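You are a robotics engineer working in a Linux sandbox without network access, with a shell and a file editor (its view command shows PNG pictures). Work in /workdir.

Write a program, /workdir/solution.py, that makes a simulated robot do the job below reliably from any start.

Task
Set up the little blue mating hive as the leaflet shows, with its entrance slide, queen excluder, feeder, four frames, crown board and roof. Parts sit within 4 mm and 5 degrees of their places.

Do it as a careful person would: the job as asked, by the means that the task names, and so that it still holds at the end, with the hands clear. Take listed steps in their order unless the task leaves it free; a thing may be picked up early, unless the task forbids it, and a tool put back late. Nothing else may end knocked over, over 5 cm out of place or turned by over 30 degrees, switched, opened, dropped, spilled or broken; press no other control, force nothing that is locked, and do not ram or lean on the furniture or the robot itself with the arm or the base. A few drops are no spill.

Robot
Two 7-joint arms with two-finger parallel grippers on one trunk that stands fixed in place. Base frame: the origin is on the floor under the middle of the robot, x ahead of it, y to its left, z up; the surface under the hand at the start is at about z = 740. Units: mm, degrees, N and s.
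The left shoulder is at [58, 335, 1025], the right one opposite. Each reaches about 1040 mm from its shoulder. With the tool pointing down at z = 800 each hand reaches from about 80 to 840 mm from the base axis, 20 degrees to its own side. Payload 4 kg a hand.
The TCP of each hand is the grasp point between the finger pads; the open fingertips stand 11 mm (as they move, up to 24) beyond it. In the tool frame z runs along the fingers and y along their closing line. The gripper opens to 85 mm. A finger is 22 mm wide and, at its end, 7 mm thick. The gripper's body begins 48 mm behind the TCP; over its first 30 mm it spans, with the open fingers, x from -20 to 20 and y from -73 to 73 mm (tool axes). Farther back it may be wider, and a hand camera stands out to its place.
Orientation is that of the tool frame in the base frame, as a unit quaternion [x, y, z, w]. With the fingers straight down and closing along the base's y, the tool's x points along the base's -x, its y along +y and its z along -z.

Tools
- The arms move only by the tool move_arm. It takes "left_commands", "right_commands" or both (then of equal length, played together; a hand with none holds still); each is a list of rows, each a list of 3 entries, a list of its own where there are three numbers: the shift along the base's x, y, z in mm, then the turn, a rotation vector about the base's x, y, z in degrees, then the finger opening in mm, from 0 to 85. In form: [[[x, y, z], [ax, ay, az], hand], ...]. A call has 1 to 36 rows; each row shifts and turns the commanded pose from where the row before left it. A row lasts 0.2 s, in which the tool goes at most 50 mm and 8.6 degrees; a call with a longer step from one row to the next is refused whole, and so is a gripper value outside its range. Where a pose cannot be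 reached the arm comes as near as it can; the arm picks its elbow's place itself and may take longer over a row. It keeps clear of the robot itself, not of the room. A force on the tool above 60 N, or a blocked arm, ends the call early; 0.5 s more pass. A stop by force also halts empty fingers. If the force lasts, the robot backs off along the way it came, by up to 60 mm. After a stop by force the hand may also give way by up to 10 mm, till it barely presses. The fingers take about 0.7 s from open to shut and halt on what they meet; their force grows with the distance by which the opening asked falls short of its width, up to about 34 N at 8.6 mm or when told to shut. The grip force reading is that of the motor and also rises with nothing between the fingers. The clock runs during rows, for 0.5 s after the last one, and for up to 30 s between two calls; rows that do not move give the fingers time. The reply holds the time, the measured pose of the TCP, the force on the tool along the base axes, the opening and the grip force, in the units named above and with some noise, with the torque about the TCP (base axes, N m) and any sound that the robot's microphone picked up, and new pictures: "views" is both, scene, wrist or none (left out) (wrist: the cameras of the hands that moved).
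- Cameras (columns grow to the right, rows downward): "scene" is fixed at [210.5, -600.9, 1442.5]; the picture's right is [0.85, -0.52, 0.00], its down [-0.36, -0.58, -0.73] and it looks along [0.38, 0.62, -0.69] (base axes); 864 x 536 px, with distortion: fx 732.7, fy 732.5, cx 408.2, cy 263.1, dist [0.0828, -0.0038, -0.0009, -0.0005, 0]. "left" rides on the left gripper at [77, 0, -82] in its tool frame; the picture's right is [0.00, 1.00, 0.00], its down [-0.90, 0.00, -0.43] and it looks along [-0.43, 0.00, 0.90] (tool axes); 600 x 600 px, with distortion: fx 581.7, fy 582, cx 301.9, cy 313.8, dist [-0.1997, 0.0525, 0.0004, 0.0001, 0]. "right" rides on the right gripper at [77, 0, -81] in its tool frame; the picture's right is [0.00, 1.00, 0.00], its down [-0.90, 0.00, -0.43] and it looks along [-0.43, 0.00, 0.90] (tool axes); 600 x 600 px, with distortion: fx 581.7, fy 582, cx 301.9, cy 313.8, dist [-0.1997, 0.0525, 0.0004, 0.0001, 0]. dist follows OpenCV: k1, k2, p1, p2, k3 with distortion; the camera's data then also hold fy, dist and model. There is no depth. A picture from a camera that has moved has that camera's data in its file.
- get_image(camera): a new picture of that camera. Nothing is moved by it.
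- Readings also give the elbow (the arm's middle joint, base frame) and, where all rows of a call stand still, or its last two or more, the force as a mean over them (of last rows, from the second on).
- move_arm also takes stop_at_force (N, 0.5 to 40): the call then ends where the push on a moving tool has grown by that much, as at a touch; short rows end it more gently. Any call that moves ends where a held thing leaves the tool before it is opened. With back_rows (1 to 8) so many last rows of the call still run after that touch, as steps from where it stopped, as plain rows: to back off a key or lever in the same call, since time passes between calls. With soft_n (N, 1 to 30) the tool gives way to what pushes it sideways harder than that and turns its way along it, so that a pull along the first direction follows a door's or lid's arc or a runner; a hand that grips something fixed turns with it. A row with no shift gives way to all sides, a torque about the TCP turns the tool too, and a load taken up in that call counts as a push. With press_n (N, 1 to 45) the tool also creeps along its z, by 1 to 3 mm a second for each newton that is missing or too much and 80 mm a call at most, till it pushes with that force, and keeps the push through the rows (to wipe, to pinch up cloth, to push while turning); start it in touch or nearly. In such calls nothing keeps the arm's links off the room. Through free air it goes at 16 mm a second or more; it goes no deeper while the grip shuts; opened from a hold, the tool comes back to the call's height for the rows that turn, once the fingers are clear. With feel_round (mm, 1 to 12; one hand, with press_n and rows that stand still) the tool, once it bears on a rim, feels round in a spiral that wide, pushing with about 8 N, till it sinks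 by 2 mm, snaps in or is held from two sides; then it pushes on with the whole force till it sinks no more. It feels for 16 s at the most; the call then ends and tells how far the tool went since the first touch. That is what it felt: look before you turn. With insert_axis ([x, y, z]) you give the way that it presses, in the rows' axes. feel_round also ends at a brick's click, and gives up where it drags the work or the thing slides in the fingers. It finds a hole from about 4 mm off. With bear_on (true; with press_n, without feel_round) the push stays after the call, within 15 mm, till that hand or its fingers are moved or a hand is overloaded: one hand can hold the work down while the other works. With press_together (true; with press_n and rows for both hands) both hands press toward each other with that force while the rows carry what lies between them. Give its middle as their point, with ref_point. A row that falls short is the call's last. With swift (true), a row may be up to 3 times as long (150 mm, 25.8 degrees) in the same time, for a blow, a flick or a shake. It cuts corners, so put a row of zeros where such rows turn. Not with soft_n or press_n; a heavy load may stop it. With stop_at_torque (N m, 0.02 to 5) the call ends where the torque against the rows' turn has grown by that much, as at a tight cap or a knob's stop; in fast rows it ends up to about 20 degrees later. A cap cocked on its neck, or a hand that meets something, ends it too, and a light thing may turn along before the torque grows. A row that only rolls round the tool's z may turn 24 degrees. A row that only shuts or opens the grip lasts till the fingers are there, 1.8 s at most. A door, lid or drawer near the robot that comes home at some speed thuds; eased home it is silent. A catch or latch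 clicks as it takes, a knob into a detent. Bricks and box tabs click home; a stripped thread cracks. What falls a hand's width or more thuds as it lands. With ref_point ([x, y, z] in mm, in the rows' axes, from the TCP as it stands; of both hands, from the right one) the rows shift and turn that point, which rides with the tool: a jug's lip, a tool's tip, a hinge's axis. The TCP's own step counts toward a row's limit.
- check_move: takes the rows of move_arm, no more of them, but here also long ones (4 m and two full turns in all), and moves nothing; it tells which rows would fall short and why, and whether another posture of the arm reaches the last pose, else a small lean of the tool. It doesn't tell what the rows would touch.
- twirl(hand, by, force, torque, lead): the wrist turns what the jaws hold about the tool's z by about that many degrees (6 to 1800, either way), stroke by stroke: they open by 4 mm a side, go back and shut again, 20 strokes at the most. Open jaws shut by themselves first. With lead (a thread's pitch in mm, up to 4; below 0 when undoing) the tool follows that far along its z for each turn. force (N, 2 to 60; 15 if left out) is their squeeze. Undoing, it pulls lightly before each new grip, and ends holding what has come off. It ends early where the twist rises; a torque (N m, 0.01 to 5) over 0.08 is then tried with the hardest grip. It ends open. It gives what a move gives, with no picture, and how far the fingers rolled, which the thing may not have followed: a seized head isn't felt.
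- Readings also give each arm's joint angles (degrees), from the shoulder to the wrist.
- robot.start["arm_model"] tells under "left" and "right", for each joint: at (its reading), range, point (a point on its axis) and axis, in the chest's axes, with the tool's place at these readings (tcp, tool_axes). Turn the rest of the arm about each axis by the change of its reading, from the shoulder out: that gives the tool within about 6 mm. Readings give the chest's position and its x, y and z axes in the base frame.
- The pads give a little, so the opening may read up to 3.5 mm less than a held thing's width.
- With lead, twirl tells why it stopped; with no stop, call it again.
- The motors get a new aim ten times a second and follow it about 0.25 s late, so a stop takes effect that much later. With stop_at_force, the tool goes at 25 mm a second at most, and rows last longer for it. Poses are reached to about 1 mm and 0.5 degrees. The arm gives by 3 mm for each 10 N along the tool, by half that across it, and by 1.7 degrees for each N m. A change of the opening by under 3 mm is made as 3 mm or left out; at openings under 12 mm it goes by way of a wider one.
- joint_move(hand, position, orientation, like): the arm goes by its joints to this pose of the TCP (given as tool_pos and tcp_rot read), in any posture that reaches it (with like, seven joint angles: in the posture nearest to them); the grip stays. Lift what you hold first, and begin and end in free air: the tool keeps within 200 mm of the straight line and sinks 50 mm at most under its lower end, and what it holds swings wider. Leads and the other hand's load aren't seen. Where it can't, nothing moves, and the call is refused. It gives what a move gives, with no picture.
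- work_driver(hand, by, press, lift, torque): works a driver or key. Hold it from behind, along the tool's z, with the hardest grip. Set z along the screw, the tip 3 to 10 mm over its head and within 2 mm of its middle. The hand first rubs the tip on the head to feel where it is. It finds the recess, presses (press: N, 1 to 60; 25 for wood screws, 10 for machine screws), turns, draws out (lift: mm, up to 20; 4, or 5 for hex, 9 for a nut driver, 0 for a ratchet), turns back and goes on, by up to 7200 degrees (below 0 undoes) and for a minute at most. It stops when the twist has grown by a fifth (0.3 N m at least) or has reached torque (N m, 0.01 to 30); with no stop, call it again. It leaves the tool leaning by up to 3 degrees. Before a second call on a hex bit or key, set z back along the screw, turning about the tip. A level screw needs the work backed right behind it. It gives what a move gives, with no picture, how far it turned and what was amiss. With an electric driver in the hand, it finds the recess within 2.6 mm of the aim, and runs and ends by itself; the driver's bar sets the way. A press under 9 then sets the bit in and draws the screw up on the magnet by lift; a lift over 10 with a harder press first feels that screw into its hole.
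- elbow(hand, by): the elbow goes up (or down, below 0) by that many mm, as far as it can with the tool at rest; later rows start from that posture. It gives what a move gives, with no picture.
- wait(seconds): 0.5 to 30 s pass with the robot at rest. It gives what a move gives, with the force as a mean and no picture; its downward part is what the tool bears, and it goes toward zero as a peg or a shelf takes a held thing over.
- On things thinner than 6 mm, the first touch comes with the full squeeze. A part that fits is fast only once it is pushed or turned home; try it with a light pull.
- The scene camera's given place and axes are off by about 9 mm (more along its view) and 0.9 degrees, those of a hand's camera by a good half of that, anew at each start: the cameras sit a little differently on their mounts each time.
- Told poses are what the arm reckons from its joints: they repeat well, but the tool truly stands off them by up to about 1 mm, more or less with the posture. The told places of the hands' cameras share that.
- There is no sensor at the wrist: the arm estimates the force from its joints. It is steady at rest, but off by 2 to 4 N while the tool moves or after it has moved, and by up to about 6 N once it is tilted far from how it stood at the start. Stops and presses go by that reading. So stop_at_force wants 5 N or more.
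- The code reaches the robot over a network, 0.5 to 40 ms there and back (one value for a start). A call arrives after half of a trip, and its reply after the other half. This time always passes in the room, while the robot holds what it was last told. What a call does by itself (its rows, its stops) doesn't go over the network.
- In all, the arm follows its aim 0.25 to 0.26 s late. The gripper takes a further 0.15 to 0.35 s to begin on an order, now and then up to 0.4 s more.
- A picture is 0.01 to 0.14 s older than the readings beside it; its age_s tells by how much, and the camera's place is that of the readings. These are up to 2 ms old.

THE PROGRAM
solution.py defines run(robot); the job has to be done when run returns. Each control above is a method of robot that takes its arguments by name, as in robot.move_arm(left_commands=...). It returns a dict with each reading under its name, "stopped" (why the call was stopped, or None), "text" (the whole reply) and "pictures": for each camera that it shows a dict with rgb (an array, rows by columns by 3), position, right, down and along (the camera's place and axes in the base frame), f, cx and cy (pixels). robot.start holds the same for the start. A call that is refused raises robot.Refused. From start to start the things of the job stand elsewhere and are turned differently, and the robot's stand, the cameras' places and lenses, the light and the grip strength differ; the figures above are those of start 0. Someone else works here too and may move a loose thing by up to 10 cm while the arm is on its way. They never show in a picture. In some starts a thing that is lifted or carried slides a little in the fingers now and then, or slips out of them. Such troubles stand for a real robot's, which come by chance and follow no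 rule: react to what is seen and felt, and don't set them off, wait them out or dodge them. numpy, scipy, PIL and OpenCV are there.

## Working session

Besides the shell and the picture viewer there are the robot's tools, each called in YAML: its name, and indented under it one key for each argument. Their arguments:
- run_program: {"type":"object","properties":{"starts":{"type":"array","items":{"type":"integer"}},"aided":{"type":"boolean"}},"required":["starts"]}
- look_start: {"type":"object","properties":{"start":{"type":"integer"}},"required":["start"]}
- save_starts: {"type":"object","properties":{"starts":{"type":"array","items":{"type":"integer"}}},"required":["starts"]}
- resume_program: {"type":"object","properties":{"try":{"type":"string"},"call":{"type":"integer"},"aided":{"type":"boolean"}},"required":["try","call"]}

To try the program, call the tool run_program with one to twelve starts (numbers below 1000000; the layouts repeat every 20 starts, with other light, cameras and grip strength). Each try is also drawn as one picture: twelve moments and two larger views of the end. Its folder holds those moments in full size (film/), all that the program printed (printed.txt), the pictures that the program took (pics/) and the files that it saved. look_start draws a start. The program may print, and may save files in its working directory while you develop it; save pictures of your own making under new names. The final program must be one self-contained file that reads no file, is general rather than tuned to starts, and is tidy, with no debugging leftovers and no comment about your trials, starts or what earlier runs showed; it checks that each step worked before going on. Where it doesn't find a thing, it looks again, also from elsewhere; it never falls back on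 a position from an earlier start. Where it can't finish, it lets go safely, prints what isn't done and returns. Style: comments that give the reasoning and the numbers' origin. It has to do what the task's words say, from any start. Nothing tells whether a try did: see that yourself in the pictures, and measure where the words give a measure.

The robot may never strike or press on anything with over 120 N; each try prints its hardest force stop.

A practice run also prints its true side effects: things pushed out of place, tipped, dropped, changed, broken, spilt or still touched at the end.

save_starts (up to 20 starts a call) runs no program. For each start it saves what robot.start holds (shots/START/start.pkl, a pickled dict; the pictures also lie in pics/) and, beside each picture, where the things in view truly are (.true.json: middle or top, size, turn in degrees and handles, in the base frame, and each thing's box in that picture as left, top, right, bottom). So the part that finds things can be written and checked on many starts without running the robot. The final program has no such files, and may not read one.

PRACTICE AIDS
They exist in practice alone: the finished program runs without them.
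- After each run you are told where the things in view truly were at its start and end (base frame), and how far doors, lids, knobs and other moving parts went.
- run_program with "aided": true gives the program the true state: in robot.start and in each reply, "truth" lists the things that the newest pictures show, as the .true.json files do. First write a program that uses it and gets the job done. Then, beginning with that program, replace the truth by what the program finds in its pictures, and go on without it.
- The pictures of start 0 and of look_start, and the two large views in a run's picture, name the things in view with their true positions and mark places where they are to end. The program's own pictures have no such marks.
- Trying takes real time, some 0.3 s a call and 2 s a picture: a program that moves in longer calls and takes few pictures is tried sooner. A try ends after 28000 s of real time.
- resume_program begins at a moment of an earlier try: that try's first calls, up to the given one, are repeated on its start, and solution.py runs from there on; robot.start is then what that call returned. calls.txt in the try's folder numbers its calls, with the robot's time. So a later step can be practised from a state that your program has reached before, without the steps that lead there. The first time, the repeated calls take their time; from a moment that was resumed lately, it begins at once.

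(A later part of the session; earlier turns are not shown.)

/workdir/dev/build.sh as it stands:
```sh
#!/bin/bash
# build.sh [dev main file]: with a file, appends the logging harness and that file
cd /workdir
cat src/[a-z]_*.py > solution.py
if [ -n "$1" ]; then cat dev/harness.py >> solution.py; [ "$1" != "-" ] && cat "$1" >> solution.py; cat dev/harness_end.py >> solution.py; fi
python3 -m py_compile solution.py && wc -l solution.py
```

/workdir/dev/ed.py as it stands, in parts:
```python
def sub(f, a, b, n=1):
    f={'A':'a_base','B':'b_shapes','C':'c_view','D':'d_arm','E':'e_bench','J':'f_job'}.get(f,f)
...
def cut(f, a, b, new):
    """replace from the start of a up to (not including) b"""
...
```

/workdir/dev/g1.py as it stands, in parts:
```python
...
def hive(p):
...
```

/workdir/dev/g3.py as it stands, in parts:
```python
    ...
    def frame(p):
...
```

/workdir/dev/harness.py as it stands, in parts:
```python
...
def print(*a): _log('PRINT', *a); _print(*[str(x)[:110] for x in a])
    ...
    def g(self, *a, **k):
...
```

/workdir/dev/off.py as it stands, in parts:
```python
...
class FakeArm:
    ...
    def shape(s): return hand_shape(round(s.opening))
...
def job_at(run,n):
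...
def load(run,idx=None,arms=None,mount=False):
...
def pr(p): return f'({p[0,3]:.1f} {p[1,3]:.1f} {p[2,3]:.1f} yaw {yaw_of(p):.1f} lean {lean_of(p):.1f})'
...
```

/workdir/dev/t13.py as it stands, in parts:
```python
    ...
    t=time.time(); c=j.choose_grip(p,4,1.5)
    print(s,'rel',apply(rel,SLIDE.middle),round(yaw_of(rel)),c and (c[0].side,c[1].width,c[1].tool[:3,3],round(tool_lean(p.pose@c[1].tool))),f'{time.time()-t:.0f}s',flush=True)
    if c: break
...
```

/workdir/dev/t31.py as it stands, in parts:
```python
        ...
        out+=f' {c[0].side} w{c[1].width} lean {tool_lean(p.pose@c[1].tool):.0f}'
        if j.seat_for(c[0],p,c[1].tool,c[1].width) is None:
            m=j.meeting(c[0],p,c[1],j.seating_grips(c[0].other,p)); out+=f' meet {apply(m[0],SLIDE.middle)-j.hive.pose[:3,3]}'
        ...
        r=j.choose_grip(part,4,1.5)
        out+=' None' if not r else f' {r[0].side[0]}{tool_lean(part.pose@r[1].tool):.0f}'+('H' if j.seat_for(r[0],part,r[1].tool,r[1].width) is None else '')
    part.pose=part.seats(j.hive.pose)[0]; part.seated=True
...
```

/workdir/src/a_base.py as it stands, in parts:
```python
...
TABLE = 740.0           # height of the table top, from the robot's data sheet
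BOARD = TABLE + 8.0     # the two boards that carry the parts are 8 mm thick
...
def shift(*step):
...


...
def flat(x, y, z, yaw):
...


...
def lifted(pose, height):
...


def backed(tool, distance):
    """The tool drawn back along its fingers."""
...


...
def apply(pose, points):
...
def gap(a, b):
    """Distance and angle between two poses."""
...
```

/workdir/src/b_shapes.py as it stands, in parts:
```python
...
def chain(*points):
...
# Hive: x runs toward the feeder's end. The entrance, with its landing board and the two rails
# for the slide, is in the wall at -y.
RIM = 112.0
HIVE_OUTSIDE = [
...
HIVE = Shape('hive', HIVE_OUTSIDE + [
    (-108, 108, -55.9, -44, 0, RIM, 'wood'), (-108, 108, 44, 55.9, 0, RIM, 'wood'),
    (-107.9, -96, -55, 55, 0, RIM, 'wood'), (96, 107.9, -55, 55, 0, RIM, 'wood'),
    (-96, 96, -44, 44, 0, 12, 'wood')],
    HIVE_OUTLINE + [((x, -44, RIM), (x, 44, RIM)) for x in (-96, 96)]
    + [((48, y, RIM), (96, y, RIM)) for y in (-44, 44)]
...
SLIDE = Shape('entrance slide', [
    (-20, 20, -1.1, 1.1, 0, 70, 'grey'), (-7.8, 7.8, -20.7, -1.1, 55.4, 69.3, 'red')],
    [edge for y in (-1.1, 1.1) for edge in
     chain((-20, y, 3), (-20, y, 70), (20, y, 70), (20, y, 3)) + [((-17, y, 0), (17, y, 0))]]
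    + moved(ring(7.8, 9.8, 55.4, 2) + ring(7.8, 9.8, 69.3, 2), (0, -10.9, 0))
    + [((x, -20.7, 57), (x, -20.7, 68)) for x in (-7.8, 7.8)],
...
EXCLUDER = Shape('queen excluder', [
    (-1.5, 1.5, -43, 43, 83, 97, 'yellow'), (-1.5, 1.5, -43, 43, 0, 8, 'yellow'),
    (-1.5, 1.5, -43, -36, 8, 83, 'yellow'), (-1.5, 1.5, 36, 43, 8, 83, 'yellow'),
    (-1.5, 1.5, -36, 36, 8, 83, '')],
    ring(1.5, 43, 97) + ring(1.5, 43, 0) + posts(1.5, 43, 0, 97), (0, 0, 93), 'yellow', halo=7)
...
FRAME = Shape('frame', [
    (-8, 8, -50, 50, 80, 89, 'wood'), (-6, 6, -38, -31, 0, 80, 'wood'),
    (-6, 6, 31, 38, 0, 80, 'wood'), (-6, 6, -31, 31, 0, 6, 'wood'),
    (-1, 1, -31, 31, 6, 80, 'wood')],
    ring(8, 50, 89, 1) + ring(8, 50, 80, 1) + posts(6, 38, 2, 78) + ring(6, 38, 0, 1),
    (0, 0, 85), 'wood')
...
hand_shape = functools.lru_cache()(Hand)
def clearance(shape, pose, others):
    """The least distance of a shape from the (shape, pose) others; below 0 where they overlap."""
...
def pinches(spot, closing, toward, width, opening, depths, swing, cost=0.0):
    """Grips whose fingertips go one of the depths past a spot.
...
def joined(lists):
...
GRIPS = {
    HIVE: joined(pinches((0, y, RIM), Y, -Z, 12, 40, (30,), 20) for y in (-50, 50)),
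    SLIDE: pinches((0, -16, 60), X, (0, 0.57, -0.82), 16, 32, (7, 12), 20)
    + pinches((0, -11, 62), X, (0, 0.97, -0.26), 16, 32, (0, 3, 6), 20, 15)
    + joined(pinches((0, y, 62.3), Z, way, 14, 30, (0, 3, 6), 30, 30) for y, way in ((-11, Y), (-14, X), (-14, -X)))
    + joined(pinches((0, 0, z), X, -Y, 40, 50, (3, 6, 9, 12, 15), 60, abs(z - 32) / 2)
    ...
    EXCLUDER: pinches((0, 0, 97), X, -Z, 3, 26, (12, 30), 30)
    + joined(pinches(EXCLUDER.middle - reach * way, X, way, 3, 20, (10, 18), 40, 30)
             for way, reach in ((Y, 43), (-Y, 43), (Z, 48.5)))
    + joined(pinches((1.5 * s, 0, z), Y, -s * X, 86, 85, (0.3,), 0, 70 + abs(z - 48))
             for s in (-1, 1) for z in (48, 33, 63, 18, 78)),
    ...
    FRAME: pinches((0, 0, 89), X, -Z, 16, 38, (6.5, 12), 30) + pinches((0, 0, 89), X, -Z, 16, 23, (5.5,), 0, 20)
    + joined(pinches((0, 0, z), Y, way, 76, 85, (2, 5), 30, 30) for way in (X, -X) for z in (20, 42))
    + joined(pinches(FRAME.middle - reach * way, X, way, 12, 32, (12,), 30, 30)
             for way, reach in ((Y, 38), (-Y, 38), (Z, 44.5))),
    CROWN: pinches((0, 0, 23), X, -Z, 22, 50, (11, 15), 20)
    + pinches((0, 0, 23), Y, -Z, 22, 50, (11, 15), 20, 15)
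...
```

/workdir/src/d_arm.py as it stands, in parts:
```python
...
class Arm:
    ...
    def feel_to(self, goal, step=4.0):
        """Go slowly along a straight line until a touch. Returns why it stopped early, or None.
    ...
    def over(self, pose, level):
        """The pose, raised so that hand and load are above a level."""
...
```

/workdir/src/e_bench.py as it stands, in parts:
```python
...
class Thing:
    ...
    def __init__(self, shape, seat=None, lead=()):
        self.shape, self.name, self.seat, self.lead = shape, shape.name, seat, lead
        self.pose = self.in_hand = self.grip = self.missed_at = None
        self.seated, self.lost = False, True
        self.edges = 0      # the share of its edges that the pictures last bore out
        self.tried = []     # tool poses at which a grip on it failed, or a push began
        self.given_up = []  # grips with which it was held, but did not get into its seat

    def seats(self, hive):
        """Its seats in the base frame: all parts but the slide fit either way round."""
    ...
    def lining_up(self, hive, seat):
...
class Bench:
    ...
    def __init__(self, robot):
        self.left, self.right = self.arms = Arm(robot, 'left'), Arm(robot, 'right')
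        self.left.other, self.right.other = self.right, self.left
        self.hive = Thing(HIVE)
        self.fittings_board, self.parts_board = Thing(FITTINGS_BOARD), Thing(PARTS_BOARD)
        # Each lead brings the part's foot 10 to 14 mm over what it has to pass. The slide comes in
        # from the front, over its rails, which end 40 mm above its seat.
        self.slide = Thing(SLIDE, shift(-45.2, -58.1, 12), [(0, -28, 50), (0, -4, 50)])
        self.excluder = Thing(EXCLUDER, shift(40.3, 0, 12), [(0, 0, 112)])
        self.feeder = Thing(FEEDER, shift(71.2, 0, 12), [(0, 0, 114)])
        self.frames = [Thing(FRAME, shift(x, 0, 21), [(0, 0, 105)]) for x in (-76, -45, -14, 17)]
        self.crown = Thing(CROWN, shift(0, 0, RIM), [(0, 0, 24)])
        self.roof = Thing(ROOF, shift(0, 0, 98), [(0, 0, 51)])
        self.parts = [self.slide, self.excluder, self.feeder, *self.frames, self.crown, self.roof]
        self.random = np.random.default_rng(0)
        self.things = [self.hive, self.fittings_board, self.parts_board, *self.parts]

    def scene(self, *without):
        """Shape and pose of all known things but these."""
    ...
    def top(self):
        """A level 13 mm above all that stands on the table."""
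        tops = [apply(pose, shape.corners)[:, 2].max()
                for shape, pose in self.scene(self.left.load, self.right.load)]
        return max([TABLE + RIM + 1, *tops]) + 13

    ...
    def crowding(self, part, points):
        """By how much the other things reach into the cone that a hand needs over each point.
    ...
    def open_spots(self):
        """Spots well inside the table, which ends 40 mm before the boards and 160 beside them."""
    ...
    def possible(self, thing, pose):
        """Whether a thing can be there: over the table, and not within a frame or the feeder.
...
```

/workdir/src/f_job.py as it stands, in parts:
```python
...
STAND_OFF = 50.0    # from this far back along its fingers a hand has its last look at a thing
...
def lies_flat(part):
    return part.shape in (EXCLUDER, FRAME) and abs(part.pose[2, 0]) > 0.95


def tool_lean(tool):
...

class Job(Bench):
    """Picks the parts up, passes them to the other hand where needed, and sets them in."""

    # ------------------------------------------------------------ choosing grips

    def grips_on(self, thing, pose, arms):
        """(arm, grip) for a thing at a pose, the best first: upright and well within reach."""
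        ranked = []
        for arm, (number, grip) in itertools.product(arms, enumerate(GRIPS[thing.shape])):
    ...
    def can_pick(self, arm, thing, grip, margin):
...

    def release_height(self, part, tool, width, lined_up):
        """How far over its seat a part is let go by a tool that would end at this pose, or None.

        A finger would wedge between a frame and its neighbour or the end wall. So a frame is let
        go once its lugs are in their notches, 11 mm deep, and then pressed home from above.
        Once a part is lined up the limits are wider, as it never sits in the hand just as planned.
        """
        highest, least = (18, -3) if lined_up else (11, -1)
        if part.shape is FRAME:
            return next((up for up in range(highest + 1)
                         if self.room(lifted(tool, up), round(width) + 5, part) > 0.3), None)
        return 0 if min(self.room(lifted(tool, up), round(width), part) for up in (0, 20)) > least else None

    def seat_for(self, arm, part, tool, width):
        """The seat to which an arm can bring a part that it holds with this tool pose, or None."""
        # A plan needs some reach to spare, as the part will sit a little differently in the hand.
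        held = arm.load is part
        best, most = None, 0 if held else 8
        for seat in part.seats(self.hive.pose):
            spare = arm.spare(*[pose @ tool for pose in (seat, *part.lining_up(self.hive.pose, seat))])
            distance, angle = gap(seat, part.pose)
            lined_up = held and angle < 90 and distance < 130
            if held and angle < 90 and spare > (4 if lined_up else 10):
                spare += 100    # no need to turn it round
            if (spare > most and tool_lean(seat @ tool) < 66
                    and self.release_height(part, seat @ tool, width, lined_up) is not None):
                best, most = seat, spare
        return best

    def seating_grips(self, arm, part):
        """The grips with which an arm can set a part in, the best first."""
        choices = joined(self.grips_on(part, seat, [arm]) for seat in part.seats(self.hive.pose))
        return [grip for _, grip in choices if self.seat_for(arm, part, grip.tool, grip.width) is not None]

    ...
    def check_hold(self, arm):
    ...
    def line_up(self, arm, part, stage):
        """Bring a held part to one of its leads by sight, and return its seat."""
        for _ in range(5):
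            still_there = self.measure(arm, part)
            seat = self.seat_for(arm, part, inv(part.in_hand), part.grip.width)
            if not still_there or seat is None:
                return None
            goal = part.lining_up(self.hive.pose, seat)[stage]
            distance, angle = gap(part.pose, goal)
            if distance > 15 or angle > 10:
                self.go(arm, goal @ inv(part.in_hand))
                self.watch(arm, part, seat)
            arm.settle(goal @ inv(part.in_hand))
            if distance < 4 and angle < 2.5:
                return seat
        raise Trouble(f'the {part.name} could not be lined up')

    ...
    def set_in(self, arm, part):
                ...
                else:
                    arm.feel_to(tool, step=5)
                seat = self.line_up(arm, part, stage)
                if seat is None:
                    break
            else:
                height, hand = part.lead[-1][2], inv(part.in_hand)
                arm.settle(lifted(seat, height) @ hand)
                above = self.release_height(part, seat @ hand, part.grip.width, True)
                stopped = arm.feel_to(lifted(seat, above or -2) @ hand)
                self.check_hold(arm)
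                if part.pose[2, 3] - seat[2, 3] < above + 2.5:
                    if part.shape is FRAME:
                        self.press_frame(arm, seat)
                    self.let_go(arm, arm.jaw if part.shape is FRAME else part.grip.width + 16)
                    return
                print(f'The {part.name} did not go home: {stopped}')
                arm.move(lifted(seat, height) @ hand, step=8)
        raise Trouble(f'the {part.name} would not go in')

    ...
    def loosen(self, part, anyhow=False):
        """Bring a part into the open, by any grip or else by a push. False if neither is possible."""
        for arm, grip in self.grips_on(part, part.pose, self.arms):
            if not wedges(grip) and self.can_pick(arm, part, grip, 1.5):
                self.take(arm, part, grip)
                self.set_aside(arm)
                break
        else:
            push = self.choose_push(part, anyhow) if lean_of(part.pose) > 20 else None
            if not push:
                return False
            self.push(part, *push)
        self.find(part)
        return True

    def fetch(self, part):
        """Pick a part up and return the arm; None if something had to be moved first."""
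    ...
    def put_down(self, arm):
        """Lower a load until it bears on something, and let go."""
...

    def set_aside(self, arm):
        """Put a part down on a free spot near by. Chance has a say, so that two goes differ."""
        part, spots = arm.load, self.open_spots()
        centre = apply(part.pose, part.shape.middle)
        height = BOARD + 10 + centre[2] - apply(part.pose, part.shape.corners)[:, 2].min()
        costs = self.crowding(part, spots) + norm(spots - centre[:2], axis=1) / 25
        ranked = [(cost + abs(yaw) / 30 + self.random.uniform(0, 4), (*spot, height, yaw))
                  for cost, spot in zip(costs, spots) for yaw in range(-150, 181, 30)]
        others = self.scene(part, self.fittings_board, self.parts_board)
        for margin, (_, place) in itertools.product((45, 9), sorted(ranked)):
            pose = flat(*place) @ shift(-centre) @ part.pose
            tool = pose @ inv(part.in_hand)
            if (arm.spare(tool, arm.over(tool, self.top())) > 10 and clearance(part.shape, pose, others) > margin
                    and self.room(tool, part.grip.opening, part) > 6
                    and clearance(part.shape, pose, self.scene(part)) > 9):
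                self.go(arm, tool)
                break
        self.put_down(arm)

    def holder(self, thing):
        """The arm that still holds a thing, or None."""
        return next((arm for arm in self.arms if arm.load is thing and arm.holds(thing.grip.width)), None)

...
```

```bash
cd /workdir/dev && cp -r ../src ../tmp/src_031 && cat > /tmp/e2.py <<'EOF'
from ed import *
# pegs
sub(B,'''# for the slide, is in the wall at -y.
''','''# for the slide, is in the wall at -y. On each end wall stands a peg for the crown board.
''')
sub(B,'''    (-96, 96, -44, 44, 0, 12, 'wood')],
''','''    (-96, 96, -44, 44, 0, 12, 'wood'),
    (-103.5, -98.5, -2.5, 2.5, RIM, RIM + 10, ''), (98.5, 103.5, -2.5, 2.5, RIM, RIM + 10, '')],
''')
sub(E,"return max([TABLE + RIM + 1, *tops]) + 13","return max([TABLE + HIVE.corners[:, 2].max(), *tops]) + 13")
# grips
sub(B,'''    + joined(pinches(EXCLUDER.middle - reach * way, X, way, 3, 20, (10, 18), 40, 30)
             for way, reach in ((Y, 43), (-Y, 43), (Z, 48.5)))
''','''    + joined(pinches(EXCLUDER.middle - reach * way + aside * np.cross(X, way), X, way, 3, 20, (10, 18), 40,
                     30 + abs(aside) / 2)
             for way, reach in ((Y, 43), (-Y, 43), (Z, 48.5), (-Z, 48.5)) for aside in (0, -20, 20, -36, 36))
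''')
sub(B,'''    + joined(pinches((0, 0, z), Y, way, 76, 85, (2, 5), 30, 30) for way in (X, -X) for z in (20, 42))
    + joined(pinches(FRAME.middle - reach * way, X, way, 12, 32, (12,), 30, 30)
             for way, reach in ((Y, 38), (-Y, 38), (Z, 44.5))),
''','''    + joined(pinches((0, y, 89), X, -Z, 16, 30, (6.5, 12), 20, 12 + abs(y) / 2) for y in (-20, 20, -40, 40))
    + joined(pinches((0, 0, z), Y, way, 76, 85, (2, 5), 30, 30) for way in (X, -X) for z in (20, 42))
    + joined(pinches(FRAME.middle - reach * way + aside * np.cross(X, way), X, way, 12, 32, (12,), 30,
                     30 + abs(aside) / 2)
             for way, reach in ((Y, 38), (-Y, 38), (Z, 44.5)) for aside in (0, -22, 22))
    + joined(pinches((6 * s, y, z), (skew, 1, 0), (-s, s * skew, 0), 7, 18, (3.5,), 10, 60)
             for s in (-1, 1) for y in (-34.5, 34.5) for z in (24, 62) for skew in (0, -0.2, 0.2)),
''')
# flat slide
sub(J,'''    return part.shape in (EXCLUDER, FRAME) and abs(part.pose[2, 0]) > 0.95
''','''    """Whether a thin part lies on its face; the slide then has its tab up."""
    if part.shape is SLIDE:
        return part.pose[2, 1] < -0.95
    return part.shape in (EXCLUDER, FRAME) and abs(part.pose[2, 0]) > 0.95
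''')
# release height
cut(J,"    def release_height(","    def seat_for(","")
sub(J,'''class Job(Bench):''','''def release_height(part, tool, width):
    """How far over its seat a part is let go by a tool that would end at this pose.

    From 7 mm behind its tip a finger is so thick that it would wedge between a frame and the end
    wall or the next frame. So a frame is let go early, and then pressed home from above.
    """
    tips = apply(tool, hand_shape(round(width)).corners)[:, 2].min()
    return max(0, TABLE + RIM - 7 - tips) if part.shape is FRAME else 0


class Job(Bench):''')
cut(J,"        # A plan needs some reach to spare","    def seating_grips(",'''        # A plan needs reach and room to spare, as the part will sit a little differently in the hand.
        held = arm.load is part
        best, most = None, 0 if held else 8
        for seat in part.seats(self.hive.pose):
            spare = arm.spare(*[pose @ tool for pose in (seat, *part.lining_up(self.hive.pose, seat))])
            distance, angle = gap(seat, part.pose)
            lined_up = held and angle < 90 and distance < 130
            if held and angle < 90 and spare > (4 if lined_up else 10):
                spare += 100    # no need to turn it round
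            if spare > most and tool_lean(seat @ tool) < 66:
                up = release_height(part, seat @ tool, width)
                room = min(self.room(lifted(seat @ tool, up + more), round(width), part) for more in (0, 20))
                # When a frame is let go its lugs should be in their notches, which are 11 mm deep.
                if up < (18 if lined_up else 11) and room > (-3 if lined_up else -1):
                    best, most = seat, spare
        return best

''')
sub(J,'''                above = self.release_height(part, seat @ hand, part.grip.width, True)
                stopped = arm.feel_to(lifted(seat, above or -2) @ hand)
                self.check_hold(arm)
                if part.pose[2, 3] - seat[2, 3] < above + 2.5:
''','''                above = release_height(part, seat @ hand, part.grip.width)
                arm.feel_to(lifted(seat, above or -2) @ hand)
                self.check_hold(arm)
                short = part.pose[2, 3] - seat[2, 3] - above
                if short < 2.5:
''')
sub(J,"print(f'The {part.name} did not go home: {stopped}')","print(f'The {part.name} stopped {short:.0f} mm short; lining it up again.')")
# setting aside
cut(J,"    def set_aside(","    def holder(",'''    def free_places(self, arm, margin):
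        """Poses in which a held part can be put down so far from all else, the most open and nearest first."""
        part, spots = arm.load, self.open_spots()
        centre = apply(part.pose, part.shape.middle)
        height = BOARD + 10 + centre[2] - apply(part.pose, part.shape.corners)[:, 2].min()
        costs = self.crowding(part, spots) + norm(spots - centre[:2], axis=1) / 25
        ranked = [(cost + abs(yaw) / 30, (*spot, height, yaw))
                  for cost, spot in zip(costs, spots) for yaw in range(-180, 180, 30)]
        others = self.scene(part, self.fittings_board, self.parts_board)
        for _, place in sorted(ranked):
            pose = flat(*place) @ shift(-centre) @ part.pose
            tool = pose @ inv(part.in_hand)
            if (not any(np.less(gap(pose, before), (60, 40)).all() for before in part.awkward)
                    and arm.spare(tool, arm.over(tool, self.top())) > 10
                    and clearance(part.shape, pose, others) > margin
                    and clearance(part.shape, pose, self.scene(part)) > 9
                    and self.room(tool, part.grip.opening, part) > 6):
                yield pose

    def set_aside(self, arm):
        """Put a part down in the open, if possible turned so that one grip takes it to its seat."""
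        part = arm.load
        grips = [(hand, grip) for hand in self.arms for grip in self.seating_grips(hand, part)
                 if tool_lean(part.pose @ grip.tool) < 50]

        def handy(pose):
            return any(hand.spare(pose @ grip.tool, backed(pose @ grip.tool, STAND_OFF),
                                  lifted(pose @ grip.tool, RIM)) > 10
                       and self.room(lifted(pose @ grip.tool, -10), grip.opening + 20, part) > 4
                       for hand, grip in grips)

        poses = itertools.chain(filter(handy, itertools.islice(self.free_places(arm, 25), 600 if grips else 0)),
                                self.free_places(arm, 45), self.free_places(arm, 9))
        pose = next(poses, None)
        if pose is not None:
            self.go(arm, pose @ inv(part.in_hand))
        self.put_down(arm)

''')
sub(J,'''False if neither is possible."""
''','''False if neither is possible."""
        part.awkward.append(part.pose)
''')
sub(E,'''        self.given_up = []  # grips with which it was held, but did not get into its seat
''','''        self.given_up = []  # grips with which it was held, but did not get into its seat
        self.awkward = []   # poses in which it lay badly for the hands, or in their way
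''')
sub(E,"        self.random = np.random.default_rng(0)\n","")
EOF
PYTHONPATH=. python3 /tmp/e2.py && cd .. && dev/build.sh - && cd dev && cat > t75.py <<'EOF'
"""t75.py RUN view name : what would be done next (no robot)"""
from off import *
run,n=sys.argv[1],int(sys.argv[2]); j=job_at(run,n)
p=[t for t in j.parts if not t.seated][0]; p.lost=False
if len(sys.argv)>3: p.pose=job_at(run,int(sys.argv[3])).things[j.things.index(p)].pose
def go(arm,tool): arm.load.pose=tool@arm.load.in_hand
def take(a,t,g): t.grip=g; t.in_hand=inv(g.tool); a.load=t; print('  take',t.name,a.side,'w',g.width,g.tool[:3,3],g.tool[:3,2],'lean %.0f'%tool_lean(t.pose@g.tool))
def put(a): t=a.load; a.load=None; t.pose=lifted(t.pose,-10); print('  put',t.name,pr(t.pose))
def push(t,a,s,e): t.tried.append(s); t.pose=shift(*(e-s)[:2,3],0)@t.pose; print('  push',t.name,a.side,s[:3,3],e[:3,3])
j.go,j.take,j.put_down,j.push,j.find=go,take,put,push,lambda t:None
print(run,p.name,pr(p.pose))
for k in range(6):
    t=time.time()
    try: a=j.fetch(p)
    except Trouble as e: print('  ',e); break
    print(f'  {time.time()-t:.0f}s')
    if a: print('  DONE', 'direct' if j.seat_for(a,p,p.grip.tool,p.grip.width) is not None else 'handover'); break
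EOF
(python3 t75.py 032_start0 57; python3 t75.py 032_start0 64; python3 t75.py 032_start2 30 ) > /tmp/o1.txt 2>&1 &
python3 t75.py 032_start14 51; python3 t75.py 032_start15 58; timeout 300 python3 t75.py 032_start3 72; wait; cat /tmp/o1.txt
```

```text
2174 solution.py
032_start14 frame (620.0 77.0 772.8 yaw -88.5 lean 0.3)
  take frame left w 16 [  0.  -20.  106.3] [ 0.  0. -1.] lean 0
  0s
  DONE direct
032_start15 queen excluder (448.0 -68.0 738.9 yaw -97.8 lean 0.3)
  take queen excluder left w 3 [  0.  -37.9 102.2] [ 0.   0.3 -0.9] lean 20
  8s
  DONE handover
032_start3 frame (563.3 54.8 748.9 yaw -179.1 lean 60.9)
   no grip was found for the frame
032_start0 entrance slide (471.8 76.4 740.5 yaw 165.0 lean 89.4)
  take entrance slide left w 16 [  0.  -28.7  63.5] [ 0.   1.  -0.1] lean 5
  put entrance slide (529.8 -197.8 749.5 yaw 105.0 lean 89.4)
  4s
  take entrance slide left w 16 [  0.  -28.2  66.6] [ 0.   1.  -0.3] lean 14
  put entrance slide (489.8 42.2 749.5 yaw 105.0 lean 89.4)
  5s
  take entrance slide right w 16 [  0.  -27.8  71.9] [ 0.   0.7 -0.7] lean 45
  0s
  DONE direct
032_start0 entrance slide (530.6 -199.0 748.2 yaw 104.7 lean 90.4)
  take entrance slide left w 16 [  0.  -28.2  66.6] [ 0.   1.  -0.3] lean 15
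  put entrance slide (490.0 41.9 749.8 yaw 104.7 lean 90.4)
  6s
  take entrance slide right w 16 [  0.  -29.7  69.7] [ 0.   0.8 -0.6] lean 36
  0s
  DONE direct
032_start2 entrance slide (453.8 -305.3 749.1 yaw -70.9 lean 90.6)
  take feeder right w 10 [ 0.   0.  93.2] [ 0.  0. -1.] lean 0
  put feeder (426.8 -224.1 748.2 yaw 29.0 lean 0.2)
  7s
  push entrance slide left [ 455.8 -292.1  776.6] [ 345.8 -292.1  776.6]
  2s
  take entrance slide left w 16 [  0.  -28.7  60.5] [0.  1.  0.1] lean 4
  put entrance slide (398.2 -117.2 749.9 yaw 19.1 lean 90.6)
  3s
  take entrance slide right w 16 [  0.  -29.7  69.7] [ 0.   0.8 -0.6] lean 36
  0s
  DONE direct
```

```bash
cd /workdir/dev && cat > /tmp/e3.py <<'EOF'
from ed import *
sub(J,'''                       and self.room(lifted(pose @ grip.tool, -10), grip.opening + 20, part) > 4
                       for hand, grip in grips)''','''                       and self.room(pose @ grip.tool, grip.opening, part) > 10 for hand, grip in grips)''')
EOF
PYTHONPATH=. python3 /tmp/e3.py; (python3 t75.py 032_start0 57; python3 t75.py 032_start0 64; python3 t75.py 032_start2 30 ) > /tmp/o1.txt 2>&1 &
cat > t76.py <<'EOF'
from off import *
j=job_at('032_start3',72); p=j.frames[0]; p.lost=False; print(pr(p.pose), (inv(j.hive.pose)@p.pose)[:3,3])
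def best(name,grips):
    R=[]
    for g in grips:
        tool=p.pose@g.tool
        if tool_lean(tool)<60:
            self_=min(clearance(hand_shape(g.opening),backed(g.tool,b),[(FRAME,np.eye(4))]) for b in (-0.5,15))
            R.append((round(min(j.room(tool,g.opening,p),j.room(tool,round(g.width),p),j.room(backed(tool,20),g.opening,p)),1),round(self_,1),g.tool[:3,3],g.tool[:3,2].round(2).tolist(),round(tool_lean(tool))))
    print(name); [print('  ',*r) for r in sorted(R,key=lambda r:-min(r[0],r[1]))[:5]]
best('now',[g for g in GRIPS[FRAME] if g.width==7])
best('more',joined(pinches((6*s,y,z),(skew,1,0),(-s,s*skew,0),7,16,(3,),40,60) for s in (-1,1) for y in (-34.5,34.5) for z in (50,56,62,66) for skew in (0,-.1,.1,-.2,.2,-.3,.3)))
best('topbar',joined(pinches((8*s,y,84.5),(skew,0,1),(-s,0,s*skew),9,16,(3,5),20,60) for s in (-1,1) for y in (-15,0,15,) for skew in (0,-.2,.2,-.4,.4)))
best('wide',joined(pinches((0,0,z),Y,w,76,80,(-2,0,2),40,60) for w in (X,-X) for z in (50,60,66)))
EOF
python3 t76.py; wait; cat /tmp/o1.txt
```

```text
(563.3 54.8 748.9 yaw -179.1 lean 60.9) [-36.8  38.2   8.9]
now
   -3.5 -0.7 [-25.7  30.6  62. ] [0.98, 0.2, 0.0] 31
   -3.5 -0.7 [-25.7  30.6  62. ] [0.98, 0.2, 0.0] 31
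   -3.9 -0.9 [-25.4  30.6  65.5] [0.97, 0.19, -0.17] 22
   -3.9 -0.9 [-25.4  30.6  65.5] [0.97, 0.19, -0.17] 22
   -5.8 -0.7 [-25.7 -30.6  62. ] [0.98, -0.2, 0.0] 31
more
   -0.0 -0.8 [-24.6  28.9  57.1] [0.9, 0.27, -0.34] 18
   0.9 -0.8 [-24.6  28.9  63.1] [0.9, 0.27, -0.34] 18
   2.4 -0.8 [-24.6  28.9  69.1] [0.9, 0.27, -0.34] 18
   0.3 -0.8 [-24.6  28.9  69.1] [0.9, 0.27, -0.34] 18
   3.4 -0.8 [-24.6  28.9  73.1] [0.9, 0.27, -0.34] 18
topbar
   -5.5 2.3 [-26.3 -15.   88.2] [0.98, 0.0, -0.2] 18
   -5.5 2.3 [-26.3 -15.   88.2] [0.98, 0.0, -0.2] 18
   -5.5 2.3 [-26.3   0.   88.2] [0.98, 0.0, -0.2] 18
   -5.5 2.3 [-26.3   0.   88.2] [0.98, 0.0, -0.2] 18
   -5.6 2.3 [-26.3  15.   88.2] [0.98, 0.0, -0.2] 18
wide
   -5.5 2.0 [-12.3   0.   60.4] [0.77, 0.0, -0.64] 11
   -5.5 2.0 [-12.3   0.   60.4] [0.77, 0.0, -0.64] 11
   -5.5 2.0 [-10.8   0.   59.1] [0.77, 0.0, -0.64] 11
   -5.5 2.0 [-10.8   0.   59.1] [0.77, 0.0, -0.64] 11
   -5.6 2.0 [-11.9   0.   62.1] [0.98, 0.0, -0.17] 19
032_start0 entrance slide (471.8 76.4 740.5 yaw 165.0 lean 89.4)
  take entrance slide left w 16 [  0.  -28.7  63.5] [ 0.   1.  -0.1] lean 5
  put entrance slide (529.8 -197.8 749.5 yaw 105.0 lean 89.4)
  4s
  take entrance slide left w 16 [  0.  -28.2  66.6] [ 0.   1.  -0.3] lean 14
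  put entrance slide (489.8 42.2 749.5 yaw 105.0 lean 89.4)
  5s
  take entrance slide right w 16 [  0.  -27.8  71.9] [ 0.   0.7 -0.7] lean 45
  0s
  DONE direct
032_start0 entrance slide (530.6 -199.0 748.2 yaw 104.7 lean 90.4)
  take entrance slide left w 16 [  0.  -28.2  66.6] [ 0.   1.  -0.3] lean 15
  put entrance slide (490.0 41.9 749.8 yaw 104.7 lean 90.4)
  5s
  take entrance slide right w 16 [  0.  -29.7  69.7] [ 0.   0.8 -0.6] lean 36
  0s
  DONE direct
032_start2 entrance slide (453.8 -305.3 749.1 yaw -70.9 lean 90.6)
  take feeder right w 10 [ 0.   0.  93.2] [ 0.  0. -1.] lean 0
  put feeder (426.8 -224.1 748.2 yaw 29.0 lean 0.2)
  7s
  push entrance slide left [ 455.8 -292.1  776.6] [ 345.8 -292.1  776.6]
  2s
  take entrance slide left w 16 [  0.  -28.7  60.5] [0.  1.  0.1] lean 4
  put entrance slide (398.2 -117.2 749.9 yaw 19.1 lean 90.6)
  3s
  take entrance slide right w 16 [  0.  -29.7  69.7] [ 0.   0.8 -0.6] lean 36
  0s
  DONE direct
```

```bash
cd /workdir/dev && cat > /tmp/e4.py <<'EOF'
from ed import *
sub(B,''' for aside in (0, -22, 22))
    + joined(pinches((6 * s, y, z), (skew, 1, 0), (-s, s * skew, 0), 7, 18, (3.5,), 10, 60)
             for s in (-1, 1) for y in (-34.5, 34.5) for z in (24, 62) for skew in (0, -0.2, 0.2)),
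''',''' for aside in (0, -22, 22)),
''')
EOF
PYTHONPATH=. python3 /tmp/e4.py; cat > t77.py <<'EOF'
from off import *
j=job_at('032_start0',57); part=p=j.slide; p.lost=False
arm,g=next((a,g) for a,g in j.grips_on(p,p.pose,j.arms) if j.can_pick(a,p,g,1.5)); p.grip=g; p.in_hand=inv(g.tool); arm.load=p; p.awkward.append(p.pose)
grips=[(h,g) for h in j.arms for g in j.seating_grips(h,p) if tool_lean(p.pose@g.tool)<50]
for h,g in grips: print(h.side,g.tool[:3,3],g.tool[:3,2],g.tool[:3,0],round(tool_lean(p.pose@g.tool)))
for i,pose in enumerate(itertools.islice(j.free_places(arm,25),12)):
    print(i,pr(pose),[(round(h.spare(pose@g.tool,backed(pose@g.tool,50),lifted(pose@g.tool,RIM))),round(j.room(pose@g.tool,g.opening,p))) for h,g in grips])
pose=next(j.free_places(arm,25)); arm.load=None; p.pose=lifted(pose,-10)
for h,g in grips: t=p.pose@g.tool; print([round(j.room(backed(t,b),g.opening,p),1) for b in (0,6,20,50)], j.can_pick(h,p,g,1.5))
EOF
python3 t77.py
```

```text
left [  0.  -27.8  71.9] [ 0.   0.7 -0.7] [ 0.  -0.7 -0.7] 45
right [  0.  -27.8  71.9] [ 0.   0.7 -0.7] [ 0.  -0.7 -0.7] 45
right [  0.  -27.8  71.9] [ 0.   0.7 -0.7] [-0.   0.7  0.7] 45
right [  0.  -29.7  69.7] [ 0.   0.8 -0.6] [ 0.  -0.6 -0.8] 35
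right [  0.  -29.7  69.7] [ 0.   0.8 -0.6] [-0.   0.6  0.8] 35
right [  0.  -29.8  70.8] [ 0.   0.9 -0.4] [ 0.  -0.4 -0.9] 24
right [  0.  -29.8  70.8] [ 0.   0.9 -0.4] [-0.   0.4  0.9] 24
right [  0.  -32.5  72. ] [ 0.   0.9 -0.4] [ 0.  -0.4 -0.9] 24
right [  0.  -30.5  75.6] [ 0.   0.8 -0.6] [ 0.  -0.6 -0.8] 34
right [  0.  -30.5  75.6] [ 0.   0.8 -0.6] [-0.   0.6  0.8] 34
right [  0.  -32.5  72. ] [ 0.   0.9 -0.4] [-0.   0.4  0.9] 24
0 (529.8 -197.8 759.5 yaw 105.0 lean 89.4) [(40, 16), (-15, 16), (-15, 16), (-5, 16), (-5, 16), (-7, 16), (-7, 16), (-8, 19), (-5, 17), (-5, 17), (-8, 19)]
1 (465.0 146.7 759.5 yaw 165.0 lean 89.4) [(28, 7), (15, 7), (18, -6), (11, 21), (11, 5), (8, 19), (8, 5), (9, 19), (11, 22), (11, 5), (9, 5)]
2 (465.0 166.7 759.5 yaw 165.0 lean 89.4) [(27, 16), (17, 16), (17, -7), (9, 21), (9, 10), (9, 19), (9, 17), (9, 20), (10, 23), (10, 10), (9, 17)]
3 (489.8 62.2 759.5 yaw 105.0 lean 89.4) [(16, 24), (4, 24), (15, 24), (12, 24), (12, 24), (4, 24), (4, 24), (4, 27), (12, 25), (12, 25), (4, 27)]
4 (489.8 42.2 759.5 yaw 105.0 lean 89.4) [(20, 24), (0, 24), (12, 24), (12, 23), (12, 23), (3, 18), (3, 18), (3, 18), (12, 25), (12, 25), (3, 18)]
5 (465.0 186.7 759.5 yaw 165.0 lean 89.4) [(27, 24), (15, 24), (15, -8), (8, 22), (8, 12), (9, 20), (9, 20), (9, 20), (8, 23), (8, 13), (9, 20)]
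6 (489.9 44.1 759.5 yaw 75.0 lean 89.4) [(-3, 24), (30, 24), (37, 24), (29, 24), (29, 24), (25, 24), (25, 24), (25, 27), (29, 25), (29, 25), (25, 27)]
7 (422.4 61.8 759.5 yaw -105.0 lean 89.4) [(-18, -15), (-18, -15), (-18, -15), (11, -10), (11, -10), (23, -10), (23, -10), (23, -13), (10, -12), (10, -12), (23, -13)]
8 (489.9 24.1 759.5 yaw 75.0 lean 89.4) [(-4, 24), (27, 24), (35, 24), (27, 24), (27, 24), (22, 24), (22, 24), (23, 27), (28, 25), (28, 25), (23, 27)]
9 (422.4 41.8 759.5 yaw -105.0 lean 89.4) [(-23, -24), (-18, -24), (-18, -24), (13, -12), (13, -13), (25, -11), (25, -20), (24, -13), (12, -13), (12, -13), (24, -20)]
10 (465.0 206.7 759.5 yaw 165.0 lean 89.4) [(26, 24), (14, 24), (14, -3), (7, 22), (7, 22), (10, 20), (10, 20), (10, 20), (8, 23), (8, 18), (10, 20)]
11 (505.4 -240.7 759.5 yaw 15.0 lean 89.4) [(12, -19), (26, -19), (40, -21), (32, -16), (45, -17), (37, -9), (37, -17), (37, -9), (32, -16), (46, -17), (37, -14)]
[np.float64(5.5), np.float64(9.8), np.float64(19.7), np.float64(39.6)] True
[np.float64(5.5), np.float64(9.8), np.float64(19.7), np.float64(39.6)] False
[np.float64(5.5), np.float64(9.8), np.float64(19.7), np.float64(39.6)] False
[np.float64(6.3), np.float64(11.2), np.float64(22.7), np.float64(39.8)] False
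[np.float64(6.3), np.float64(11.2), np.float64(22.7), np.float64(39.8)] False
[np.float64(6.1), np.float64(11.6), np.float64(23.0), np.float64(40.5)] True
[np.float64(6.1), np.float64(11.6), np.float64(23.0), np.float64(40.5)] False
[np.float64(8.8), np.float64(14.3), np.float64(24.0), np.float64(42.2)] True
[np.float64(7.1), np.float64(12.1), np.float64(23.6), np.float64(42.8)] False
[np.float64(7.1), np.float64(12.1), np.float64(23.6), np.float64(42.8)] False
[np.float64(8.8), np.float64(14.3), np.float64(24.0), np.float64(42.2)] False
```

```bash
cd /workdir/dev && cat > /tmp/e5.py <<'EOF'
from ed import *
sub(J,'''    def seat_for(self, arm, part, tool, width):
        """The seat to which an arm can bring a part that it holds with this tool pose, or None."""
        # A plan needs reach and room to spare, as the part will sit a little differently in the hand.
        held = arm.load is part
''','''    def seat_for(self, arm, part, grip=None):
        """The seat to which an arm can bring a part with a grip, or as it holds it now; or None."""
        held = grip is None
        tool, width = (inv(part.in_hand), part.grip.width) if held else (grip.tool, grip.width)
        # A plan needs reach and room to spare, as the part will sit a little differently in the hand.
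''')
sub(J,"self.seat_for(arm, part, grip.tool, grip.width)","self.seat_for(arm, part, grip)",9)
sub(J,"self.seat_for(arm, part, inv(part.in_hand), part.grip.width)","self.seat_for(arm, part)",9)
sub(J,'''                if (self.seat_for(arm, part, grip) is not None
                        and self.can_pick(arm, part, grip, margin)):
''','''                if self.seat_for(arm, part, grip) is not None and self.can_pick(arm, part, grip, margin):
''')
EOF
PYTHONPATH=. python3 /tmp/e5.py; sed -i 's/c\[1\].tool,c\[1\].width)/c[1])/; s/r\[1\].tool,r\[1\].width)/r[1])/' t31.py; sed -i 's/j.seat_for(a,p,p.grip.tool,p.grip.width)/j.seat_for(a,p)/' t75.py
sed -i "s/{tool_lean(part.pose@r\[1\].tool):.0f}'+/{tool_lean(part.pose@r[1].tool):.0f}'+(f'[y{apply(r[1].tool,(0,0,fingertip(r[1].width)))[1]:.0f} up{release_height(part,part.seats(j.hive.pose)[0]@r[1].tool,r[1].width):.1f}]' if part.shape in (FRAME,EXCLUDER) else '')+/" t31.py
(python3 t75.py 032_start0 57; python3 t75.py 032_start0 64; python3 t75.py 032_start2 30; python3 t31.py 0 1 2 3 4 5 6 7 ) > /tmp/o1.txt 2>&1 &
python3 t31.py 8 9 10 11 12 13 14 15 16 17 18 19; wait; cat /tmp/o1.txt
```

```text
8 hive [579.7  82.5] board [ 581. -192.]: right w40 lean 0 meet [ -51.9 -296.3  122.3] | r0[y0 up0.0] r0 r20[y4 up10.0] r10[y2 up8.7] r10[y2 up8.7] r0[y0 up7.0] l0 l0 4s
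9 hive [587.  -49.5] board [ 547. -372.]: aside w40 to [ -40.  -190.    11.8] right w40 lean 0 meet [ -39.5 -203.8  158.5] | r0[y0 up0.0] r0 r0[y0 up7.0] r0[y0 up7.0] r0[y0 up7.0] r0[y0 up7.0] l0 l0 9s
10 hive [674.2 -20.5] board [ 654. -318.]: right w40 lean 8 meet [-108.3  -84.8  117.8] | r0[y0 up0.0] r0 r20[y4 up10.0] r10[y2 up8.7] r10[y2 up8.7] r10[y2 up8.7] l10 l20 3s
11 hive [535.  10.] board [ 495. -265.]: aside w40 to [ -20.  -190.    11.8] right w40 lean 10 meet [-133.5  -15.3  128.2] | r0[y0 up0.0] r0 r0[y0 up7.0] r0[y0 up7.0] r0[y0 up7.0] r0[y0 up7.0] l10 l0 15s
12 hive [607.  99.] board [ 537. -200.]: right w40 lean 0 meet [-143.5   21.6  113.6] | r0[y0 up0.0] r0 l10[y2 up8.7] l20[y4 up10.0] r10[y2 up8.7] r10[y2 up8.7] l0 l0 6s
13 hive [570.  66.] board [ 530. -218.]: right w40 lean 10 meet [-141.5  -10.8  100.3] | r0[y0 up0.0] r0 r10[y2 up8.7] r10[y2 up8.7] r0[y0 up7.0] r0[y0 up7.0] l0 l0 4s
14 hive [627.  -2.] board [ 587. -312.]: right w40 lean 0 meet [-103.1 -347.7  109.6] | r0[y0 up0.0] r0 r10[y2 up8.7] r10[y2 up8.7] r0[y0 up7.0] r0[y0 up7.0] l0 l0 3s
15 hive [488.  47.] board [ 448. -223.]: right w40 lean 10 meet [ -83.2 -364.4   86.2] | r0[y0 up0.0] r0 r0[y0 up7.0] r0[y0 up7.0] r0[y0 up7.0] r0[y0 up7.0] l10 l0 4s
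16 hive [485.  10.] board [ 445. -265.]: right w40 lean 27 meet [-103.9 -284.7  129.4] | r0[y0 up0.0] r0 r0[y0 up7.0] r0[y0 up7.0] r0[y0 up7.0] r0[y0 up7.0] l10 l0 4s
17 hive [470.  85.] board [ 413. -219.]: left w40 lean 9 meet [-154.4 -299.2   64.5] | r0[y0 up0.0] r0 r0[y0 up7.0] r0[y0 up7.0] r0[y0 up7.0] r0[y0 up7.0] l10 l0 4s
18 hive [535.  -4.] board [ 495. -302.]: right w40 lean 2 meet [-134.9   -9.8  117.6] | r0[y0 up0.0] r0 r0[y0 up7.0] r0[y0 up7.0] r0[y0 up7.0] r0[y0 up7.0] l10 l0 3s
19 hive [583.3 108.5] board [ 607. -219.]: right w40 lean 0 meet [ -39.4 -345.2  109.6] | r0[y0 up0.0] r0 r20[y4 up10.0] r10[y2 up8.7] r10[y2 up8.7] r10[y2 up8.7] l0 l0 3s
032_start0 entrance slide (471.8 76.4 740.5 yaw 165.0 lean 89.4)
  take entrance slide left w 16 [  0.  -28.7  63.5] [ 0.   1.  -0.1] lean 5
  put entrance slide (465.0 146.7 749.5 yaw 165.0 lean 89.4)
  4s
  take entrance slide right w 16 [  0.  -29.7  69.7] [ 0.   0.8 -0.6] lean 35
  0s
  DONE direct
032_start0 entrance slide (530.6 -199.0 748.2 yaw 104.7 lean 90.4)
  take entrance slide left w 16 [  0.  -28.2  66.6] [ 0.   1.  -0.3] lean 15
  put entrance slide (490.0 41.9 749.8 yaw 104.7 lean 90.4)
  5s
  take entrance slide right w 16 [  0.  -29.7  69.7] [ 0.   0.8 -0.6] lean 36
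  0s
  DONE direct
032_start2 entrance slide (453.8 -305.3 749.1 yaw -70.9 lean 90.6)
  take feeder right w 10 [ 0.   0.  93.2] [ 0.  0. -1.] lean 0
  put feeder (426.8 -224.1 748.2 yaw 29.0 lean 0.2)
  6s
  push entrance slide left [ 455.8 -292.1  776.6] [ 345.8 -292.1  776.6]
  2s
  take entrance slide left w 16 [  0.  -28.7  60.5] [0.  1.  0.1] lean 4
  put entrance slide (398.2 -117.2 749.9 yaw 19.1 lean 90.6)
  3s
  take entrance slide right w 16 [  0.  -29.7  69.7] [ 0.   0.8 -0.6] lean 36
  0s
  DONE direct
0 hive [585.3  76.5] board [ 556. -217.]: push [-4. 14.] push [ 0. 74.] aside w40 to [-100.    10.    11.8] left w40 lean 10 meet [ -84.6 -269.   126.4] | r0[y0 up0.0] r0 r10[y2 up8.7] r10[y2 up8.7] r10[y2 up8.7] r0[y0 up7.0] l0 l0 42s
1 hive [541.1  99.5] board [ 556. -182.]: right w40 lean 12 meet [ -16.6 -343.3  138.5] | r0[y0 up0.0] r0 r10[y2 up8.7] r10[y2 up8.7] r0[y0 up7.0] r0[y0 up7.0] l0 l0 4s
2 hive [528. -25.] board [ 488. -315.]: right w2.2 lean 32 meet [-151.8  -54.1  109.6] | r0[y0 up0.0] r0 r0[y0 up7.0] r0[y0 up7.0] r0[y0 up7.0] r0[y0 up7.0] l10 l0 3s
3 hive [529.   15.5] board [ 489. -269.]: right w40 lean 0 meet [ -96.1 -290.9  141. ] | r0[y0 up0.0] r0 r0[y0 up7.0] r0[y0 up7.0] r0[y0 up7.0] r0[y0 up7.0] l10 l0 4s
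4 hive [582.  -2.] board [ 542. -299.]: right w40 lean 10 meet [-133.5  -17.3  128.2] | r0[y0 up0.0] r0 r0[y0 up7.0] r0[y0 up7.0] r0[y0 up7.0] r0[y0 up7.0] l0 l0 3s
5 hive [515.   -6.5] board [ 445. -315.]: right w40 lean 20 meet [-114.9 -322.6   96. ] | r0[y0 up0.0] r0 r0[y0 up7.0] r0[y0 up7.0] r0[y0 up7.0] r0[y0 up7.0] l10 l0 5s
6 hive [535.  -16.5] board [ 495. -315.]: right w40 lean 0 meet [  -3.1 -344.6  133.5] | r0[y0 up0.0] r0 r0[y0 up7.0] r0[y0 up7.0] r0[y0 up7.0] r0[y0 up7.0] l10 l0 3s
7 hive [578.   13.5] board [ 538. -264.]: right w2.2 lean 31 meet [-151.8  -61.6  109.6] | r0[y0 up0.0] r0 r0[y0 up7.0] r0[y0 up7.0] r0[y0 up7.0] r0[y0 up7.0] l0 l0 3s
```

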